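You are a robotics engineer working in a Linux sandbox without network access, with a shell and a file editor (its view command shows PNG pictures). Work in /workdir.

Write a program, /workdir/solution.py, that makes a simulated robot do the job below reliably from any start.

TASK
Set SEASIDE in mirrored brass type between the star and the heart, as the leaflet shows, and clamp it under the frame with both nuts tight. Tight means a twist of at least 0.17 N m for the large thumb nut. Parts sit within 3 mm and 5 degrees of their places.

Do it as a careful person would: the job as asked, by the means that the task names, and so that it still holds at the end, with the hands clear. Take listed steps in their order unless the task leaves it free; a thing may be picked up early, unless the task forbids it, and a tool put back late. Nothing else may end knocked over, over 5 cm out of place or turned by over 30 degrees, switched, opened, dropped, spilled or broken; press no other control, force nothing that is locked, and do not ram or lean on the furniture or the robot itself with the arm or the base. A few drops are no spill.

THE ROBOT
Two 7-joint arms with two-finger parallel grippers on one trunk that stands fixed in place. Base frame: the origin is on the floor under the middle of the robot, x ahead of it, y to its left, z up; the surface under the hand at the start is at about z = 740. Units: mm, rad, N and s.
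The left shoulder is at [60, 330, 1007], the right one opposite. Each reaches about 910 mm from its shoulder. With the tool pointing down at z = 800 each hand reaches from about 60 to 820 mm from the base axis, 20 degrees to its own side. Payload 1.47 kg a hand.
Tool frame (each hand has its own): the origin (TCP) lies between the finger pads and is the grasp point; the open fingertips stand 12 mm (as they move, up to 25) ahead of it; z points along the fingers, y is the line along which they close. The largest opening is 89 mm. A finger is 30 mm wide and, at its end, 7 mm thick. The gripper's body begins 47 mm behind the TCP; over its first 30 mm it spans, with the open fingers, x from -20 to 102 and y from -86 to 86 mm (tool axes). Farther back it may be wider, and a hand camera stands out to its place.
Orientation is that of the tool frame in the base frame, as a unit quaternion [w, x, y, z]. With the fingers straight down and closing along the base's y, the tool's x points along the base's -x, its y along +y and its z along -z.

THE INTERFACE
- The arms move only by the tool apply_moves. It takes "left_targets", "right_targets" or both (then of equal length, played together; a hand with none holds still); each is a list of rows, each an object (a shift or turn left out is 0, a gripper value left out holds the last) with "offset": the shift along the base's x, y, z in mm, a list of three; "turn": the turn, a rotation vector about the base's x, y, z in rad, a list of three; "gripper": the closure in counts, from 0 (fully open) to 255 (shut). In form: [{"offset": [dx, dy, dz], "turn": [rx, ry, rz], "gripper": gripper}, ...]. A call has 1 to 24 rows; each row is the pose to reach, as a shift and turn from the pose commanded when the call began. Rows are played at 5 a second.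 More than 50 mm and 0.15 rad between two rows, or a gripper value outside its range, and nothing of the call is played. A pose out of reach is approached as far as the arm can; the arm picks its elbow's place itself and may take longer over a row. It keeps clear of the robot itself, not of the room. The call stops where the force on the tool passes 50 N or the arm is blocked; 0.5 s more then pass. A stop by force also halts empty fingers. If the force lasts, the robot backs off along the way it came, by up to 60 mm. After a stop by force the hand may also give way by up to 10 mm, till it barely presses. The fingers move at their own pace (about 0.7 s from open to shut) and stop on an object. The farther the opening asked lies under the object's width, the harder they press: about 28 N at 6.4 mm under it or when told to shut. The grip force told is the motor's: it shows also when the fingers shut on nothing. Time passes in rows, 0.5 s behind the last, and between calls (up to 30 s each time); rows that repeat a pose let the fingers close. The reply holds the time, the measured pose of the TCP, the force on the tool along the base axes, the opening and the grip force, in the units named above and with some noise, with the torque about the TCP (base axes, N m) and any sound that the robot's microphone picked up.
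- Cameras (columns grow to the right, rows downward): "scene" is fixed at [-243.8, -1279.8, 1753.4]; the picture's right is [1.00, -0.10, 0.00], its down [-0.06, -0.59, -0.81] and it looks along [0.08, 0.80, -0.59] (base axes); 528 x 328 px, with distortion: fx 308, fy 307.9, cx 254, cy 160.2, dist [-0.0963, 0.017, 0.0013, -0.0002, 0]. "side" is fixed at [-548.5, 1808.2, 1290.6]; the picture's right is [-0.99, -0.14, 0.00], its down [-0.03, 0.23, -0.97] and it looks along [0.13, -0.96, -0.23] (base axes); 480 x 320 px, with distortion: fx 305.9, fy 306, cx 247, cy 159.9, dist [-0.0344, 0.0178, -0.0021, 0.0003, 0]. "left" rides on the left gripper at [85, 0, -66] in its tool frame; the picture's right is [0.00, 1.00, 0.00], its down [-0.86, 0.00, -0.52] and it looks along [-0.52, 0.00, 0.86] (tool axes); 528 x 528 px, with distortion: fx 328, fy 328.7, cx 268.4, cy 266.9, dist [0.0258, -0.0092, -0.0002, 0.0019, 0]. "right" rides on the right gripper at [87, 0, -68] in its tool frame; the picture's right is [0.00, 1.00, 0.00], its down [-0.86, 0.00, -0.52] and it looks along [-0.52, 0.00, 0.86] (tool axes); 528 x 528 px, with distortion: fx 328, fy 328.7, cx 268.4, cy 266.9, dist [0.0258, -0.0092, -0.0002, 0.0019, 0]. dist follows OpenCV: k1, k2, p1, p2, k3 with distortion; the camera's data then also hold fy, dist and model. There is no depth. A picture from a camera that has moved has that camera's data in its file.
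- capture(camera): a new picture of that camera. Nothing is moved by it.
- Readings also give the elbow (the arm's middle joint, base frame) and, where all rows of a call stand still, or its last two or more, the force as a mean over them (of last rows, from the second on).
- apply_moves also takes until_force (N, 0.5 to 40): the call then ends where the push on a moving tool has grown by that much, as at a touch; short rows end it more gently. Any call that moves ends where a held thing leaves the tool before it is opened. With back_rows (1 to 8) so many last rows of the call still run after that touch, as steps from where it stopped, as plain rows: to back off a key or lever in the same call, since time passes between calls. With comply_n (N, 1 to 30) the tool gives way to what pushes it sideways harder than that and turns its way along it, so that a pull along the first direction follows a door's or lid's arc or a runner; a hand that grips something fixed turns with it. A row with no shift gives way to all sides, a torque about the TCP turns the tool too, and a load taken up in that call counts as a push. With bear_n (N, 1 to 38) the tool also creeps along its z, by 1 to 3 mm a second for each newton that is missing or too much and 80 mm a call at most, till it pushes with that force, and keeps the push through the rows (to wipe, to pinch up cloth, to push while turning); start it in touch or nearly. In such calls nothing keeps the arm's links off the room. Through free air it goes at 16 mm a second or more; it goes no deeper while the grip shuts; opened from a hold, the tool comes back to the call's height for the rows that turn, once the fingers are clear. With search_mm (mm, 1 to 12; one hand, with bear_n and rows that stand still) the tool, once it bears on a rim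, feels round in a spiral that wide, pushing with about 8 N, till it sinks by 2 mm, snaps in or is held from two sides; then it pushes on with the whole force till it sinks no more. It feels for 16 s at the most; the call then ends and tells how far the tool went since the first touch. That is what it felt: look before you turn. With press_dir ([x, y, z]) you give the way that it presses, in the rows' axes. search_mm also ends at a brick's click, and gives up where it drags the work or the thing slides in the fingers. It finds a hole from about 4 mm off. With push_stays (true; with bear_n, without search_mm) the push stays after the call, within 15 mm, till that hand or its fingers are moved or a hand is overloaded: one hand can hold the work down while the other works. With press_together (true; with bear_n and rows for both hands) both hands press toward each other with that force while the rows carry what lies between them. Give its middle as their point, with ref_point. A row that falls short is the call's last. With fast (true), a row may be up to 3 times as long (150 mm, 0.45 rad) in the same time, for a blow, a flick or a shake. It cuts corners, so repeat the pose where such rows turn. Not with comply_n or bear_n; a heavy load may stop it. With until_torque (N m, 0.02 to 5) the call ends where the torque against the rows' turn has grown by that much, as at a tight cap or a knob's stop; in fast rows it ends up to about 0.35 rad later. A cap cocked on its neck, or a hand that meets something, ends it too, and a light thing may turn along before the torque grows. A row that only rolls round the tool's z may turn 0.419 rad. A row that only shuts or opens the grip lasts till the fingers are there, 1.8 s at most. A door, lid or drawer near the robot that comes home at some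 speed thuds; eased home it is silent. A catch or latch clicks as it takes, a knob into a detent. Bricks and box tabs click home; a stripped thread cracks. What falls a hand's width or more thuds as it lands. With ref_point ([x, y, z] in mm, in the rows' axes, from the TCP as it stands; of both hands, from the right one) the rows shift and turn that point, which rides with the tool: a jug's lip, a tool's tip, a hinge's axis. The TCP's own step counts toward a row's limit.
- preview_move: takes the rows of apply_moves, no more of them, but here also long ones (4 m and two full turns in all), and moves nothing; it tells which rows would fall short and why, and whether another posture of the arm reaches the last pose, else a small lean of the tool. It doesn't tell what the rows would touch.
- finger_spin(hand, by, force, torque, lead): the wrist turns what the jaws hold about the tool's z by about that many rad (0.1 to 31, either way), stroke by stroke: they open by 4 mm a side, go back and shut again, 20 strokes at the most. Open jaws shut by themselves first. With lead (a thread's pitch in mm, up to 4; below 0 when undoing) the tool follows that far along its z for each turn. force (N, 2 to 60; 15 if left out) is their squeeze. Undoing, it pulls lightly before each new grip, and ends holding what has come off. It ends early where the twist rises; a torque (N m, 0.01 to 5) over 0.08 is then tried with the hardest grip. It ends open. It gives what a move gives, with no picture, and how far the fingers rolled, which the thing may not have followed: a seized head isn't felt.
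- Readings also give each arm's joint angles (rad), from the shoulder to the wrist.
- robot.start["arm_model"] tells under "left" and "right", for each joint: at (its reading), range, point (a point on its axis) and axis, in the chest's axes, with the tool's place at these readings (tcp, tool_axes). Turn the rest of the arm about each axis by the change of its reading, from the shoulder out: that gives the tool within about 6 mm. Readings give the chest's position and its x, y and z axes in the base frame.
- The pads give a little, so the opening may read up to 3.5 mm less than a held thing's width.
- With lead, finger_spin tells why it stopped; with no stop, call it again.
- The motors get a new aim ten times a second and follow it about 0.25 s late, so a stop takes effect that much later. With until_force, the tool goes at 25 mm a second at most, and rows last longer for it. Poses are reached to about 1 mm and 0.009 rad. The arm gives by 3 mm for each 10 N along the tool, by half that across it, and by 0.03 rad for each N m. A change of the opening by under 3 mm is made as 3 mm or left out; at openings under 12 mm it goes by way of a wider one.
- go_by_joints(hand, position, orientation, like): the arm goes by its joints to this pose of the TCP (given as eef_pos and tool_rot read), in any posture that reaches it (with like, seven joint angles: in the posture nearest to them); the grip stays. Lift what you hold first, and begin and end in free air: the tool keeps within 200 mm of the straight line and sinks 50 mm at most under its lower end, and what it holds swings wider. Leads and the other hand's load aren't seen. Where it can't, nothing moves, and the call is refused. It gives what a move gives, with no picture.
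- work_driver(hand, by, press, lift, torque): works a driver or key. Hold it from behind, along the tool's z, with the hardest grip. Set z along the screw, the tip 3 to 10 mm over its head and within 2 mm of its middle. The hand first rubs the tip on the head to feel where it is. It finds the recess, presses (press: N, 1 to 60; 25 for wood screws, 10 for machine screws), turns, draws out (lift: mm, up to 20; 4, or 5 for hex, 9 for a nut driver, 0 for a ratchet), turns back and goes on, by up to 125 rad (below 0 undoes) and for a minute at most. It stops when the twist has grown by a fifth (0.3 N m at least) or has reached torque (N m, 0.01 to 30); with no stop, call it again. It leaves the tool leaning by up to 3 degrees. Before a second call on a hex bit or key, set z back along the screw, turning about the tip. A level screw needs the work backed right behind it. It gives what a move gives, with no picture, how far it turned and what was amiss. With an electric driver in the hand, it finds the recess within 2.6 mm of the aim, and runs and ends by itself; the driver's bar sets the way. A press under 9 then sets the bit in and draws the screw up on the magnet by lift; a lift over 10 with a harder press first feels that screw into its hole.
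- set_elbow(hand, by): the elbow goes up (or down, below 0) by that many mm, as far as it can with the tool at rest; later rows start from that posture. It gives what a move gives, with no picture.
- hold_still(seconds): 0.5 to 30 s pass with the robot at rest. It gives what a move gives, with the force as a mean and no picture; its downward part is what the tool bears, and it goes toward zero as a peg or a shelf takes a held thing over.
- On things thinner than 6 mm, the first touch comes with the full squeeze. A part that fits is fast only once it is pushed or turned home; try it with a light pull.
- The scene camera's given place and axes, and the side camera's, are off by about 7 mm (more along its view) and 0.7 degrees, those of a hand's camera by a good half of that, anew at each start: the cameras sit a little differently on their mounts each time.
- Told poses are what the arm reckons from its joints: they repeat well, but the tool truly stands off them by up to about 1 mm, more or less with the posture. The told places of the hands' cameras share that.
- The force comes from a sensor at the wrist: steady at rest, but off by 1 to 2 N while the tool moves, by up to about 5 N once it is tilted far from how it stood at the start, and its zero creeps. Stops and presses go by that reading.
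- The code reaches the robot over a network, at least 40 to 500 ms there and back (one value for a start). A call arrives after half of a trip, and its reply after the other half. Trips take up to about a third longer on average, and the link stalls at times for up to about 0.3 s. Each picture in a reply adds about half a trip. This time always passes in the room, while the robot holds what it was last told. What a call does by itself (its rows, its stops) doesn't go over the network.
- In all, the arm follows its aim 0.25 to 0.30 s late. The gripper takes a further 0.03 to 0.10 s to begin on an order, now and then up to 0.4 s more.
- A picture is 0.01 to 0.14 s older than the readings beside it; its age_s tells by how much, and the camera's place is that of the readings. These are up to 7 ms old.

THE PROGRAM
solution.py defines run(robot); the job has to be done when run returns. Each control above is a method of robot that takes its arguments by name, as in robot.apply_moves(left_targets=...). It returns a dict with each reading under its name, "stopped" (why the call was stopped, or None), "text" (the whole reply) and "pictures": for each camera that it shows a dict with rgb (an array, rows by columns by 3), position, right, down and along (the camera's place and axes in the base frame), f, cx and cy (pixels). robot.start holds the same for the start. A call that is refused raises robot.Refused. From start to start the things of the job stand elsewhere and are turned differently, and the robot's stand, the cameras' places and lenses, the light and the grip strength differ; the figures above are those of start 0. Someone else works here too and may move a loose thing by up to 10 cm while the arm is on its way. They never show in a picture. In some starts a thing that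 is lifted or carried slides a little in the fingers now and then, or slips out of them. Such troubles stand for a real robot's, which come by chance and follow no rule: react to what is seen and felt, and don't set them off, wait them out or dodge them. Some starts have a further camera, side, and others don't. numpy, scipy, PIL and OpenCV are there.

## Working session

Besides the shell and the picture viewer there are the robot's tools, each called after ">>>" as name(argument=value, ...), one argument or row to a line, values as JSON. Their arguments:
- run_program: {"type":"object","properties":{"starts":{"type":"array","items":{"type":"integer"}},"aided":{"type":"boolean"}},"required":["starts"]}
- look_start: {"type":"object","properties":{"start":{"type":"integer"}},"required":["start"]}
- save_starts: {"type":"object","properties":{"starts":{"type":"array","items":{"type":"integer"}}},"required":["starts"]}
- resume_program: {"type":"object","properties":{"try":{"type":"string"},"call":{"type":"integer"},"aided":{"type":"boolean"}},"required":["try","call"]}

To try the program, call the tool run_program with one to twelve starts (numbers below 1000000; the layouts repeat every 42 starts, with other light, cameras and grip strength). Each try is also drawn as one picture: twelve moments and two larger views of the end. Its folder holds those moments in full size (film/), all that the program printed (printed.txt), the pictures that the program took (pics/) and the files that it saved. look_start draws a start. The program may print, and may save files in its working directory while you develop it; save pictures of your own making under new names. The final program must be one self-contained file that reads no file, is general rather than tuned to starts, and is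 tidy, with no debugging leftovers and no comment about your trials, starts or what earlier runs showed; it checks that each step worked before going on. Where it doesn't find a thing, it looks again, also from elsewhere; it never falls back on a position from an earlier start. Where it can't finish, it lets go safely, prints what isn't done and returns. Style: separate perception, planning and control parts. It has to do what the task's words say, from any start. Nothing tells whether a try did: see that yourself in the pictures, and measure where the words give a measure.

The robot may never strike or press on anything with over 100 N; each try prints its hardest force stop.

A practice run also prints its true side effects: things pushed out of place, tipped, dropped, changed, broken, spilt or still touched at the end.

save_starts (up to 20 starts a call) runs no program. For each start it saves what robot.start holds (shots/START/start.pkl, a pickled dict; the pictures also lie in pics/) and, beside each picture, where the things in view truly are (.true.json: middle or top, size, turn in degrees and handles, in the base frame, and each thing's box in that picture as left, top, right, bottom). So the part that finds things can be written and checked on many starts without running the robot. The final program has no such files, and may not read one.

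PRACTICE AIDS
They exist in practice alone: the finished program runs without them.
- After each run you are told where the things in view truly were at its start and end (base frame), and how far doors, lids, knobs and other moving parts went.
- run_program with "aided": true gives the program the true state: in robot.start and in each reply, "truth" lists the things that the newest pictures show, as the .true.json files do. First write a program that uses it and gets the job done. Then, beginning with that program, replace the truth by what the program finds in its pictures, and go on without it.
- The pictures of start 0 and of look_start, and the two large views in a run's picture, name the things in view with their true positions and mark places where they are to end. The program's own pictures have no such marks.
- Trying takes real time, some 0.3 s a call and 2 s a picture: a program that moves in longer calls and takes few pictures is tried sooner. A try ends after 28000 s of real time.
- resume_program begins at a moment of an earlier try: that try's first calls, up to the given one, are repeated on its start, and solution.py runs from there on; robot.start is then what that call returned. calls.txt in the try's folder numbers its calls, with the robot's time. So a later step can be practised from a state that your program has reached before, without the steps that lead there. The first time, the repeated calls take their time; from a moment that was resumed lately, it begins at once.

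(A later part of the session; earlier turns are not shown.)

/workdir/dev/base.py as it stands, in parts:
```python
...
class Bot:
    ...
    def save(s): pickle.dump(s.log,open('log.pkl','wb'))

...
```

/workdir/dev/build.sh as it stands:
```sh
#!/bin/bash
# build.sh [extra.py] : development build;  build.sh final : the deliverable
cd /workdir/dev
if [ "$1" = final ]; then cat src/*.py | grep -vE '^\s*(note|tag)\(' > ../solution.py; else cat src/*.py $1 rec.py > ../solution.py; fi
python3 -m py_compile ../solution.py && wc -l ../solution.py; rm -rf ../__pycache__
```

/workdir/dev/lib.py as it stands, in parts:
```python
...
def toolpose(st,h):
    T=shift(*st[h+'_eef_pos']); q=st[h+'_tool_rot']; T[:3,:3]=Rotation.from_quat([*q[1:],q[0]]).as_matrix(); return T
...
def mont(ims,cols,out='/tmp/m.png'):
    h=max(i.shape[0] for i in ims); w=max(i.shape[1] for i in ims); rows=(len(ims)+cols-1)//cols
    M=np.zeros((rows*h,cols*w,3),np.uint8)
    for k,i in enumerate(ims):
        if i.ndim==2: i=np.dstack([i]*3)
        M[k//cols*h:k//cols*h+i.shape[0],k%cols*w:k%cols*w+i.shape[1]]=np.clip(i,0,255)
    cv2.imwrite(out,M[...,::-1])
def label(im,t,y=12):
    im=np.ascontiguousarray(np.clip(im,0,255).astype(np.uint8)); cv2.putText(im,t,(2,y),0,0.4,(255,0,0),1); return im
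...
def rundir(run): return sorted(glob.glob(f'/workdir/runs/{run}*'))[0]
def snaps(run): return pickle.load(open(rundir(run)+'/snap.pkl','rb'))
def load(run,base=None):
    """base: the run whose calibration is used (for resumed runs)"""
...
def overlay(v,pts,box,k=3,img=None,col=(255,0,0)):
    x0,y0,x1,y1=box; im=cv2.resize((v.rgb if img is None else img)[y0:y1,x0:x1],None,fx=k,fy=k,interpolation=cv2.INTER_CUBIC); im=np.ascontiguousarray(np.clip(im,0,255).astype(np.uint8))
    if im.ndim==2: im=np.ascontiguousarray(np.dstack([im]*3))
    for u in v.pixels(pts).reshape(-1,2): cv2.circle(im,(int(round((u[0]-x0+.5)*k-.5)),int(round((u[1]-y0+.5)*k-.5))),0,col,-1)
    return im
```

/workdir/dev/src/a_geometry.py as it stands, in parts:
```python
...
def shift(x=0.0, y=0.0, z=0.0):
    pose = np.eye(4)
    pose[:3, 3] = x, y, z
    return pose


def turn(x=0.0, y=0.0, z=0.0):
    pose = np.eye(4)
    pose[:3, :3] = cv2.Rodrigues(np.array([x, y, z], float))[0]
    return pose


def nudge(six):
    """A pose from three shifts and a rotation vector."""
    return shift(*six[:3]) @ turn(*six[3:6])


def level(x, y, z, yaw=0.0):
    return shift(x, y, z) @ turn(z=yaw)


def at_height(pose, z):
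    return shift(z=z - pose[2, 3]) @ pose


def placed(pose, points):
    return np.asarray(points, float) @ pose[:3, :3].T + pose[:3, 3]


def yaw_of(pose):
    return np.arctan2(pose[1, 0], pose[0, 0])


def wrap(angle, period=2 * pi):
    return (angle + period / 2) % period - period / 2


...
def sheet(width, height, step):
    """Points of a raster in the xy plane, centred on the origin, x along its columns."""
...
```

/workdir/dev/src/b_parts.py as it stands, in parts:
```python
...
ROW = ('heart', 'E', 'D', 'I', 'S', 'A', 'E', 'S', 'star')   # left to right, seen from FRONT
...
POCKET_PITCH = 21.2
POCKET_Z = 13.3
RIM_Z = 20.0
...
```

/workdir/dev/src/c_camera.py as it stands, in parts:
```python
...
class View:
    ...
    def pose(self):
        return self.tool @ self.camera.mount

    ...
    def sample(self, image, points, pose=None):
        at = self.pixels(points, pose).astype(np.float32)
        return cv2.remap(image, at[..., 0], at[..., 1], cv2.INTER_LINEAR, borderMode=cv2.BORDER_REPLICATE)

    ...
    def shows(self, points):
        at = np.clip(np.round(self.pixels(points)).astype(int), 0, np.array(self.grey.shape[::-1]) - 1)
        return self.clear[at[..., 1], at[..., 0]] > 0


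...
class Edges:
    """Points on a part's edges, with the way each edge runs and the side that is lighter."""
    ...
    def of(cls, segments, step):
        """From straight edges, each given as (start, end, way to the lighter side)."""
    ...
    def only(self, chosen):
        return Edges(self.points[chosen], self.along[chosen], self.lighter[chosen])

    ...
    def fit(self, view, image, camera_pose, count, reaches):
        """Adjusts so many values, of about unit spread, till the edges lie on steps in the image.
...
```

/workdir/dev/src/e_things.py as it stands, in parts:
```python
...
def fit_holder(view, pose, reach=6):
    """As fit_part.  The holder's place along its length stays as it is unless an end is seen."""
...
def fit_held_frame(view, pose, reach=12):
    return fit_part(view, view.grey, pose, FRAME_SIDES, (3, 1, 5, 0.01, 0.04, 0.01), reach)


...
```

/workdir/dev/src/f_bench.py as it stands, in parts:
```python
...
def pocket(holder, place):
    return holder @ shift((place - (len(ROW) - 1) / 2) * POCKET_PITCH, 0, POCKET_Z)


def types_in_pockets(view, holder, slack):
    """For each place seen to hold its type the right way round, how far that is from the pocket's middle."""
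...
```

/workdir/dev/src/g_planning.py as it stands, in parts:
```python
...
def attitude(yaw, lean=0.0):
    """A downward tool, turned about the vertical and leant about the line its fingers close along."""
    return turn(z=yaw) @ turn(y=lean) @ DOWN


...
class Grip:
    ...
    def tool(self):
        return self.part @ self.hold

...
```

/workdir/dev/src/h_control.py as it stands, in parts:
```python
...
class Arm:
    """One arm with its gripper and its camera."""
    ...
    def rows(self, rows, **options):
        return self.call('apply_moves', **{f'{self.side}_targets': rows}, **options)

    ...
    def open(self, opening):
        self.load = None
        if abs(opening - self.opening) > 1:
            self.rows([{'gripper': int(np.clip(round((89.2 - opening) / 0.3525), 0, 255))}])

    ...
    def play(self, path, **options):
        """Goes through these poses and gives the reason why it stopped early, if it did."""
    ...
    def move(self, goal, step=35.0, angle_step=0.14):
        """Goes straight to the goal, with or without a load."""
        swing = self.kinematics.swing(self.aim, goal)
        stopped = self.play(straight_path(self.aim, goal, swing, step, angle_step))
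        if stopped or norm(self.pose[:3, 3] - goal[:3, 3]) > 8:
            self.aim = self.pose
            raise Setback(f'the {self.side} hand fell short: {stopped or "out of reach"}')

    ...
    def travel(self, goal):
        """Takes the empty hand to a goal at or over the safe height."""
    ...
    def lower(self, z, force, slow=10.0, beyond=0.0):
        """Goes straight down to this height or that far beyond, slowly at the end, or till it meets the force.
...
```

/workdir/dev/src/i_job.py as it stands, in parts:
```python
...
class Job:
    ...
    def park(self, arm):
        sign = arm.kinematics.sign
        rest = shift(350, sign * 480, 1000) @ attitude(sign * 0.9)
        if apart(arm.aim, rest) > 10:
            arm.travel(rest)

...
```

```bash
cd /workdir/dev && ls /workdir/runs/01[2-7]*/log.pkl; grep -c "insert" /workdir/runs/01[2-7]*/trace.txt; cat > /tmp/a.py <<'E'
from lib import *
def holder_at(run,n):
    S=snaps(run); k=max(k for k in S if k<=n); return S[k][2]['bench'][2]['holder']
ims=[]
for run,ns in (('017_start4',(47,54,64,72)),('017_start5',(47,54)),('017_start3',(60,67,77,95,113,141,193,226))):
    V=load(run)
    for n in ns:
        v=V[n]; H=fit_holder(v,holder_at(run,n))[0]
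        eye=placed(inv(H),v.pose[:3,3])
        pts=sheet(230,40,0.16)+(0,0,19.2)
        im=v.sample(v.rgb,placed(H,pts))*v.shows(placed(H,pts))[...,None]
        im=label(im[70:180],f'{run} {n}'); cv2.circle(im,(int((eye[0]+115)/0.16),55),3,(0,255,0),-1)
        for k in range(10): cv2.circle(im,(int(((k-4.5)*21.2+115)/0.16),100),1,(255,0,0),-1)
        ims.append(im)
mont(ims,1)
E
python3 -c "import sys; sys.path.insert(0,'.'); exec(open('/tmp/a.py').read())" | sed 's/np.float64//g'
```

```text
/workdir/runs/012_start0/log.pkl
/workdir/runs/013_start2/log.pkl
/workdir/runs/014_start2/log.pkl
/workdir/runs/015_start2/log.pkl
/workdir/runs/016_start2/log.pkl
/workdir/runs/017_start3/log.pkl
/workdir/runs/017_start4/log.pkl
/workdir/runs/017_start5/log.pkl
/workdir/runs/012_start0/trace.txt:9
/workdir/runs/013_start2/trace.txt:0
/workdir/runs/014_start2/trace.txt:9
/workdir/runs/015_start2/trace.txt:0
/workdir/runs/016_start2/trace.txt:0
/workdir/runs/017_start3/trace.txt:9
/workdir/runs/017_start4/trace.txt:3
/workdir/runs/017_start5/trace.txt:1
```

View /tmp/m.png

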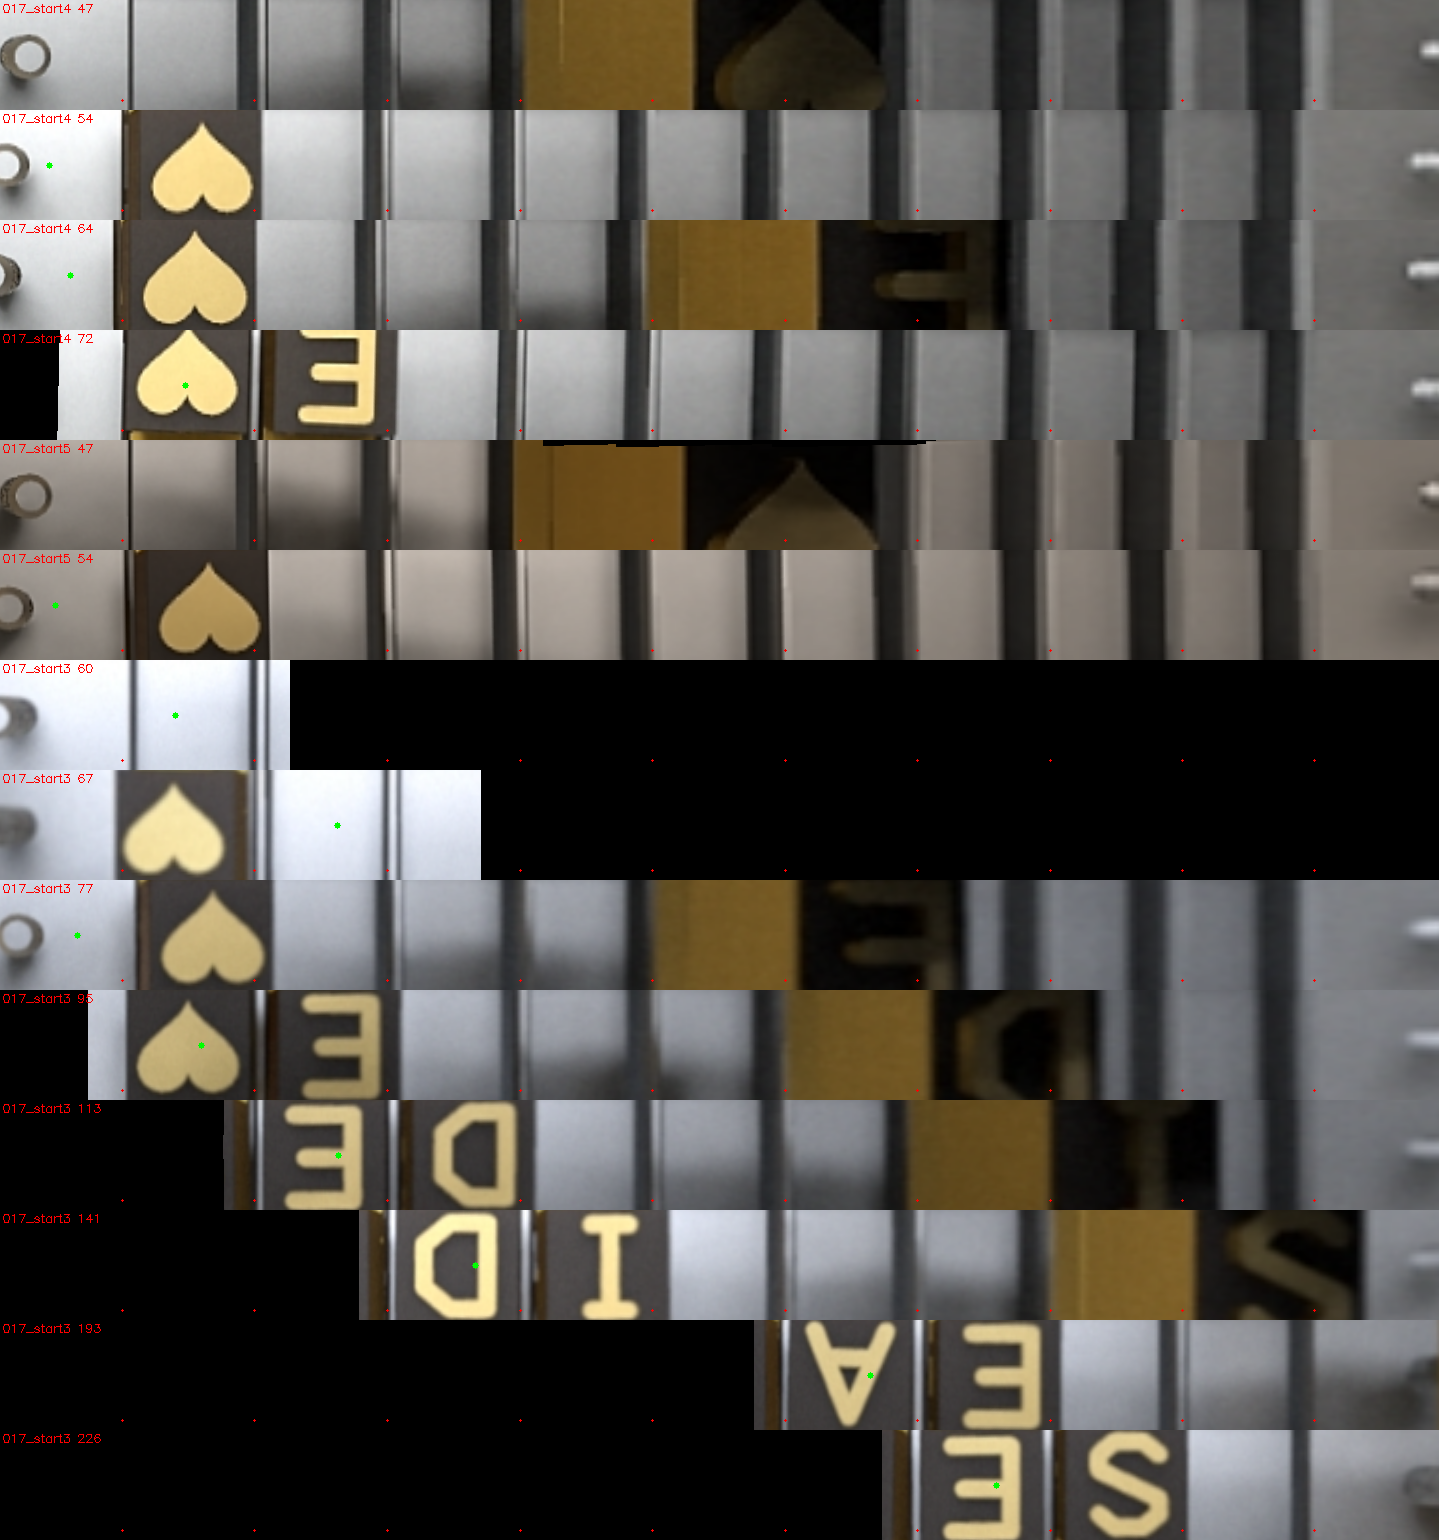

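```bash
cd /workdir/dev && cat > /tmp/pk.py <<'E'
def pocket_walls(view, holder, empty, tops=True):
    eye = placed(inv(holder), view.pose[:3, 3])
    half = len(ROW) * POCKET_PITCH / 2 - 2
    segments = [((-half, side * 14.3, RIM_Z), (half, side * 14.3, RIM_Z), (0, side, 0)) for side in (-1, 1)]
    edges = Edges.of(segments, 2.0)
    edges = edges.only(np.abs(edges.points[:,0]-eye[0])<62)
    segments=[]
    for place in empty:
        middle = (place-4)*POCKET_PITCH
        for side in (-1,1):
            if 3 < side*(middle+side*9.4-eye[0]) < 58:
                segments.append(((middle+side*9.4,-10,POCKET_Z),(middle+side*9.4,10,POCKET_Z),(-side,0,0)))
                if tops: segments.append(((middle+side*10.15,-10,19.7),(middle+side*10.15,10,19.7),(side,0,0)))
    if segments:
        e=Edges.of(segments,1.0); edges=Edges(*(np.vstack(p) for p in zip(vars(edges).values(),vars(e).values())))
    return edges.only(view.shows(placed(holder,edges.points)))
def fit_pockets(view, holder, empty, tops=True):
    spread=np.array([2,2,0,0,0,0.02]); image=np.log(view.grey+10)
    for reaches,t in (((5,3),False),((1.5,1.5),tops)):
        edges=pocket_walls(view,holder,empty,t)
        values,found=edges.fit(view,image if LOG else view.grey,lambda v: inv(holder@nudge(v*spread))@view.pose,6,reaches)
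        holder=holder@nudge(values*spread)
    ac=np.abs(edges.lighter[:,0])>0.5
    return holder,found[~ac].mean(),found[ac].mean() if ac.any() else -1
E
cat > /tmp/a.py <<'E'
from lib import *
import re
exec(open('/tmp/pk.py').read()); LOG=0
for run in ('012_start0','014_start2','017_start3','017_start4','017_start5'):
    V=load(run); L={e['n']:e for e in pickle.load(open(rundir(run)+'/log.pkl','rb'))}
    tr=open(rundir(run)+'/trace.txt').read()
    ins=[(int(n),g,float(x)) for n,g,x in re.findall(r'# (\d+) insert (\w+) (\S+)',tr)]
    felt={int(n) for n in re.findall(r'# (\d+) felt',tr)}
    for n,g,left in ins:
        k=max(k for k in V if k<n); v=V[k]; hold=[t for t in v.tags if t[0]=='inhand'][0][-1]
        h=[t for kk in sorted(V) if kk<=k for t in V[kk].truth if t['name']=='type holder'][-1]
        part=toolpose(L[n]['reply'],'left')@inv(hold)
        H=level(*h['centre'][:2],740,radians(h['yaw']))
        if abs(wrap(yaw_of(H)-yaw_of(part)))>1: H=H@turn(z=pi)
        place=round(placed(inv(H),part[:3,3])[0]/21.2)+4
        out=''
        off=types_in_pockets(v,H,5)
        for tops in (0,1):
            H2,s1,s2=fit_pockets(v,H,range(place,9),tops)
            o=(inv(pocket(H2,place))@part)[:2,3]; out+=' | %5.2f %5.2f (%.2f %.2f)'%(*o,s1,s2)
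        if n+1 in felt: out+=' felt %5.2f %5.2f'%tuple((inv(pocket(H2,place))@toolpose(L[n+1]['reply'],'left')@inv(hold))[:2,3])
        off=types_in_pockets(v,H2,5)
        print(run[-1],place,'%4.1f'%left,'cam','-' if placed(inv(part),v.pose[:3,3])[0]<placed(inv(part),v.tool[:3,3])[0] else '+',out,{p:np.round(o,2).tolist() for p,o in off.items() if p==place-1})
E
python3 -c "import sys; sys.path.insert(0,'.'); exec(open('/tmp/a.py').read())" | sed 's/np.float64//g'
```

```text
0 0  0.6 cam +  |  0.34 -0.09 (1.00 -1.00) |  0.34 -0.09 (1.00 -1.00) {}
0 1  0.3 cam -  | -0.72 -0.41 (0.98 1.00) | -0.95 -0.41 (1.00 1.00) {0: [-0.3, -0.1]}
0 2  2.3 cam -  | -0.05 -0.21 (1.00 1.00) | -0.36 -0.21 (1.00 1.00) {1: [0.74, -0.25]}
0 3  0.7 cam -  |  0.33  0.17 (0.96 1.00) |  0.12  0.17 (0.97 1.00) {2: [0.64, -0.26]}
0 4  0.1 cam +  |  1.52  0.12 (0.86 1.00) |  1.51  0.12 (0.85 1.00) {3: [0.25, -0.01]}
0 5  7.2 cam -  |  5.16 -1.38 (0.99 1.00) |  4.99 -1.39 (1.00 1.00) {4: [0.27, -0.26]}
0 6  0.3 cam +  |  0.85 -0.00 (0.88 0.71) |  0.85 -0.00 (0.88 0.86) {5: [0.4, 0.2]}
0 7  5.2 cam +  | -1.31 -0.31 (0.86 0.50) | -1.07 -0.31 (0.90 0.50) {6: [-1.89, -0.26]}
0 8  5.5 cam -  | -0.56 -0.47 (1.00 1.00) | -0.80 -0.47 (1.00 1.00) {7: [-0.15, 0.1]}Traceback (most recent call last):
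  File "<string>", line 1, in <module>
    import sys; sys.path.insert(0,'.'); exec(open('/tmp/a.py').read())
                                        ~~~~^^^^^^^^^^^^^^^^^^^^^^^^^^
  File "<string>", line 19, in <module>
  File "<string>", line 21, in fit_pockets
  File "/workdir/dev/src/c_camera.py", line 121, in fit
    found, normal, height = self.seek(view, image, camera_pose(values[:-1]), reach)
                            ~~~~~~~~~^^^^^^^^^^^^^^^^^^^^^^^^^^^^^^^^^^^^^^^^^^^^^^
  File "/workdir/dev/src/c_camera.py", line 106, in seek
    profile = profile + cv2.remap(image, line[..., 0], line[..., 1], cv2.INTER_CUBIC) / 3
                        ~~~~~~~~~^^^^^^^^^^^^^^^^^^^^^^^^^^^^^^^^^^^^^^^^^^^^^^^^^^^^
cv2.error: OpenCV(4.12.0) /io/opencv/modules/imgproc/src/imgwarp.cpp:1703: error: (-215:Assertion failed) !_map1.empty() in function 'remap'
```

```bash
cd /workdir/dev && sed -i "s/for run in ('012_start0','014_start2',/for run in (/" /tmp/a.py && python3 -c "import sys; sys.path.insert(0,'.'); exec(open('/tmp/a.py').read())" | sed 's/np.float64//g'
```

```text
3 0 -0.1 cam +  | -0.41  0.38 (1.00 1.00) | -0.41  0.39 (1.00 1.00) {}
3 1 -0.3 cam -  |  0.08 -0.01 (0.94 1.00) | -0.11 -0.03 (0.94 1.00) {0: [-0.23, 0.31]}
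3 2  5.4 cam -  |  0.60  1.01 (0.84 0.90) |  0.44  1.00 (0.86 0.95) felt -0.70 -0.11 {1: [0.1, 0.23]}
3 3 -0.2 cam -  |  0.73  0.31 (0.97 1.00) |  0.60  0.31 (0.99 1.00) {2: [0.27, -0.09]}
3 4  0.0 cam -  |  0.62 -0.09 (1.00 1.00) |  0.40 -0.09 (1.00 1.00) {3: [0.77, 0.17]}
3 5  5.0 cam -  |  1.52  0.08 (0.95 1.00) |  1.34  0.07 (0.99 1.00) felt  0.26 -2.02 {4: [0.82, -0.07]}
3 6  2.5 cam -  |  0.69  0.16 (0.96 1.00) |  0.46  0.16 (0.99 1.00) {5: [0.46, -0.06]}
3 7  4.8 cam -  |  0.57  0.12 (0.99 1.00) |  0.32  0.13 (1.00 1.00) felt  0.04 -0.17 {6: [0.74, 0.26]}
3 8  0.4 cam -  |  0.91  0.31 (1.00 1.00) |  0.66  0.31 (1.00 1.00) {7: [-0.17, -0.27]}
4 0  0.2 cam -  |  0.05  0.18 (1.00 1.00) | -0.12  0.18 (1.00 1.00) {}
4 1  5.4 cam -  |  0.46  0.71 (0.81 1.00) |  0.31  0.69 (0.83 1.00) felt -0.68  0.10 {0: [-0.13, 0.36]}
4 1 25.2 cam +  |  1.42  0.87 (0.95 0.90) |  1.45  0.88 (0.95 0.55) felt  5.72  1.24 {0: [1.77, 0.39]}
5 0 -0.1 cam -  |  0.49  0.50 (0.53 0.81) |  0.31  0.40 (0.53 0.79) {}
```

```bash
cd /workdir/dev && grep -B2 "insert" /workdir/runs/017_start[34]/trace.txt -h | cut -c1-130 | sed 's/apply_moves//; s/F \[.*//' | head -50
```

```text
. 61  l  98.2 [396.0, -6.7, 824.2] 
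. 62  l {'until_force': 5} 101.4 [396.6, -7.3, 787.7] 
# 62 insert heart -0.06 <0.3 0.6 -0.1|-0.0 -0.0 0.1>
--
. 78  l  124.6 [398.1, -27.9, 824.3] 
. 79  l {'until_force': 5} 127.9 [397.4, -28.3, 787.5] 
# 79 insert E -0.26 <0.1 -0.4 -0.2|0.0 0.2 0.2>
--
. 96  l  160.8 [397.7, -50.7, 824.5] 
. 97  l {'until_force': 5} 163.5 [399.1, -50.1, 793.2] 
# 97 insert D 5.44 <0.4 0.7 5.4|-0.0 -0.2 -0.1>
--
. 114  l  190.9 [398.8, -72.4, 824.7] 
. 115  l {'until_force': 5} 194.0 [399.1, -72.1, 787.6] 
# 115 insert I -0.16 <0.2 0.1 -0.2|-0.2 0.0 -0.2>
--
. 142  l  234.0 [399.5, -92.5, 824.9] 
. 143  l {'until_force': 5} 237.4 [399.4, -92.2, 787.8] 
# 143 insert S 0.04 <-0.2 -0.2 0.0|-0.0 0.0 -0.2>
--
. 159  l  259.4 [399.5, -114.3, 824.3] 
. 160  l {'until_force': 5} 262.3 [400.4, -114.2, 792.8] 
# 160 insert A 5.04 <0.3 -0.0 5.1|-0.1 0.1 -0.1>
--
. 177  l  307.8 [399.7, -133.9, 824.6] 
. 178  l {'until_force': 5} 311.0 [399.3, -133.5, 790.3] 
# 178 insert E 2.54 <-0.4 0.1 2.5|-0.2 0.0 0.2>
--
. 194  l  334.7 [399.4, -155.5, 823.7] 
. 195  l {'until_force': 5} 337.6 [399.8, -155.6, 792.6] 
# 195 insert S 4.84 <-0.4 0.1 4.9|0.1 0.1 -0.1>
--
. 227  l  397.0 [399.5, -176.0, 824.0] 
. 228  l {'until_force': 5} 400.0 [400.3, -176.7, 788.2] 
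# 228 insert star 0.44 <0.4 0.2 0.4|0.0 0.0 0.1>
--
. 48  l  97.5 [393.9, 22.6, 824.7] 
. 49  l {'until_force': 5} 101.0 [394.4, 21.8, 788.0] 
# 49 insert heart 0.24 <0.4 0.2 0.3|-0.2 0.2 -0.0>
--
. 65  l  130.5 [396.3, 0.1, 824.3] 
. 66  l {'until_force': 5} 133.5 [396.5, -0.2, 793.2] 
# 66 insert E 5.44 <0.4 0.3 5.4|-0.1 -0.2 -0.0>
--
. 83  l  170.3 [395.7, 1.9, 823.9] 
. 84  l {'until_force': 5} 172.3 [396.4, 1.5, 813.0] 
# 84 insert E 25.24 <-0.3 0.5 25.2|-0.0 -0.0 0.1>
```

```bash
cd /workdir/dev && cat > /tmp/x.py <<'E'
def dev_run(robot):
    a=Arm(robot,'left'); rng=np.random.default_rng(0)
    Job(robot).park(Arm(robot,'right'))
    a.travel(shift(400,0,900)@attitude(pi/2))
    out=[]
    for i in range(36):
        p=shift(400+rng.uniform(-5,5),rng.uniform(-150,50),824)@attitude(pi/2)
        a.move(p@shift(x=-20)); a.move(p)
        a.lower(796,force=5); e1=a.pose[:2,3]-p[:2,3]
        k=i%3*0.5
        a.play([shift(*(-k*e1),0)@at_height(p,z) for z in (795.5,794,792)],until_force=5); e2=a.pose[:2,3]-p[:2,3]
        out.append([k,*e1,*e2]); a.move(p)
    np.save('e.npy',out)
E
./build.sh /tmp/x.py
```

```text
1546 ../solution.py
```

>>> run_program(
  starts=[2],
  aided=true,
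)

```text
start 2: the program ran to its end; ended at 239 s after 182 calls; force stops 0; side effects: none; picture: runs/018_start2/film.png
truly, at the start (base frame, mm): type holder middle [611.0, -126.0, 760.0], turned 22.0 degrees; star type middle [612.0, 118.0, 760.0], turned -90.0 degrees; letter s type middle [674.0, 184.0, 760.0], turned -79.0 degrees; letter e type middle [540.0, 298.0, 760.0], turned -82.0 degrees; letter a type middle [540.0, 118.0, 760.0], turned -90.0 degrees; letter s type middle [623.0, 224.0, 760.0], turned -108.0 degrees; letter i type middle [540.0, 238.0, 760.0], turned -96.0 degrees; letter d type middle [684.0, 238.0, 760.0], turned 90.0 degrees; letter e type middle [612.0, 178.0, 760.0], turned -180.0 degrees; heart type middle [540.0, 178.0, 760.0], turned -85.0 degrees; clamp frame middle [662.0, -381.0, 759.0], turned -89.0 degrees; large thumb nut middle [560.0, -313.0, 758.0], turned -89.0 degrees; large thumb nut middle [544.0, -361.0, 758.0], turned 9.0 degrees; type board middle [610.0, 220.0, 744.0], turned -90.0 degrees; letter t type middle [612.0, 298.0, 760.0], turned 85.0 degrees; letter f type middle [684.0, 118.0, 760.0], turned -90.0 degrees
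truly, at the end (base frame, mm): type holder middle [611.0, -126.0, 760.0], turned 22.0 degrees; star type middle [612.0, 118.0, 760.0], turned -90.0 degrees; letter s type middle [674.0, 184.0, 760.0], turned -79.0 degrees; letter e type middle [540.0, 298.0, 760.0], turned -82.0 degrees; letter a type middle [540.0, 118.0, 760.0], turned -90.0 degrees; letter s type middle [623.0, 224.0, 760.0], turned -108.0 degrees; letter i type middle [540.0, 238.0, 760.0], turned -96.0 degrees; letter d type middle [684.0, 238.0, 760.0], turned 90.0 degrees; letter e type middle [612.0, 178.0, 760.0], turned -180.0 degrees; heart type middle [540.0, 178.0, 760.0], turned -85.0 degrees; clamp frame middle [662.0, -381.0, 759.0], turned -89.0 degrees; large thumb nut middle [560.0, -313.0, 758.0], turned -89.0 degrees; large thumb nut middle [544.0, -361.0, 758.0], turned 9.0 degrees; type board middle [610.0, 220.0, 744.0], turned -90.0 degrees; letter f type middle [684.0, 118.0, 760.0], turned -90.0 degrees; eyelet tin middle [515.0, -625.0, 755.0], turned -84.0 degrees
```

```bash
cd /workdir/runs/018_start2 && python3 -c "
import numpy as np
e=np.load('e.npy')
for k in (0,.5,1):
    s=e[e[:,0]==k]; print(k,'e1 rms',np.sqrt((s[:,1:3]**2).mean(0)),'e2 rms',np.sqrt((s[:,3:]**2).mean(0)),'corr',[np.corrcoef(s[:,1+i],s[:,3+i])[0,1].round(2) for i in (0,1)])
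print(np.round(e[:12],2))"
```

```text
0 e1 rms [0.30183295 0.30290346] e2 rms [0.32425169 0.31789584] corr [np.float64(0.78), np.float64(0.72)]
0.5 e1 rms [0.23577088 0.4067388 ] e2 rms [0.36543076 0.29660545] corr [np.float64(-0.19), np.float64(-0.21)]
1 e1 rms [0.28471282 0.27198433] e2 rms [0.50308964 0.28979138] corr [np.float64(-0.71), np.float64(-0.27)]
[[ 0.   -0.07 -0.16  0.03  0.14]
 [ 0.5  -0.11 -0.21  0.09 -0.31]
 [ 1.   -0.33 -0.45  0.57  0.45]
 [ 0.    0.33 -0.1   0.53 -0.1 ]
 [ 0.5  -0.04  0.29 -0.14 -0.01]
 [ 1.   -0.76 -0.15  1.14 -0.05]
 [ 0.    0.33 -0.42  0.23 -0.52]
 [ 0.5  -0.4  -0.33  0.2   0.17]
 [ 1.   -0.23 -0.19 -0.13  0.21]
 [ 0.   -0.6   0.06 -0.5  -0.14]
 [ 0.5   0.02 -0.26  0.12 -0.46]
 [ 1.    0.19 -0.54 -0.71  0.16]]
```

```bash
cd /workdir/dev && sed -i 's/LOG=0/LOG=1/' /tmp/a.py && python3 -c "import sys; sys.path.insert(0,'.'); exec(open('/tmp/a.py').read())" | sed 's/np.float64//g' | cut -c1-75; grep "held frame" /workdir/runs/017_start3/trace.txt; cat > /tmp/b.py <<'E'
from lib import *
V=load('017_start3'); ims=[]
for n in (244,247,268):
    v=V[n]; hold=[t for t in v.tags if t[0]=='inframe'][0][1]
    f,s,e=fit_held_frame(v,v.tool@inv(hold))
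    ims.append(overlay(v,placed(f,e.points),(130,0,400,400),2))
mont(ims,3)
E
python3 -c "import sys; sys.path.insert(0,'.'); exec(open('/tmp/b.py').read())"
```

```text
3 0 -0.1 cam +  | -0.42  0.38 (1.00 1.00) | -0.40  0.38 (1.00 1.00) {}
3 1 -0.3 cam -  | -0.00 -0.04 (1.00 1.00) | -0.12 -0.03 (1.00 1.00) {0: [-0
3 2  5.4 cam -  |  0.58  0.96 (0.92 1.00) |  0.47  0.95 (0.91 1.00) felt -0
3 3 -0.2 cam -  |  0.68  0.28 (0.99 1.00) |  0.63  0.28 (0.99 1.00) {2: [0.
3 4  0.0 cam -  |  0.50 -0.12 (1.00 1.00) |  0.41 -0.12 (1.00 1.00) {3: [0.
3 5  5.0 cam -  |  1.43  0.05 (0.96 1.00) |  1.34  0.06 (0.95 1.00) felt  0
3 6  2.5 cam -  |  0.60  0.15 (1.00 1.00) |  0.46  0.15 (1.00 1.00) {5: [0.
3 7  4.8 cam -  |  0.48  0.11 (1.00 1.00) |  0.34  0.12 (1.00 1.00) felt  0
3 8  0.4 cam -  |  0.80  0.31 (0.96 1.00) |  0.67  0.33 (0.90 1.00) {7: [-0
4 0  0.2 cam -  |  0.00  0.18 (1.00 1.00) | -0.12  0.17 (1.00 1.00) {}
4 1  5.4 cam -  |  0.44  0.68 (1.00 1.00) |  0.29  0.68 (0.98 1.00) felt -0
4 1 25.2 cam +  |  1.40  0.88 (0.95 0.90) |  1.39  0.88 (0.95 0.65) felt  5
5 0 -0.1 cam -  |  0.49  0.46 (0.72 0.95) |  0.31  0.39 (0.72 0.98) {}
# 244 held frame <0.7 -0.2 0.6|-0.1 0.1 -0.2> 1.00 1
# 247 held frame <-0.2 0.1 -3.5|-0.0 2.3 0.1> 0.93 0
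# 265 held frame <0.1 -0.1 0.3|0.1 0.1 0.1> 0.99 1
# 268 held frame <0.0 0.0 -0.0|0.0 0.0 -0.0> 0.92 0
# 286 held frame <0.7 -0.1 0.7|0.1 0.3 0.0> 0.99 1
# 289 held frame <0.0 -0.0 -0.0|0.0 0.0 -0.0> 0.92 0
# 307 held frame <0.5 -0.1 0.3|0.0 0.2 0.0> 1.00 1
# 310 held frame <0.0 0.0 -0.0|-0.0 0.0 -0.0> 0.91 0
# 328 held frame <1.0 -0.1 0.5|0.0 -0.0 0.0> 1.00 1
# 331 held frame <0.0 0.0 -0.0|-0.0 0.0 -0.0> 0.91 0
```

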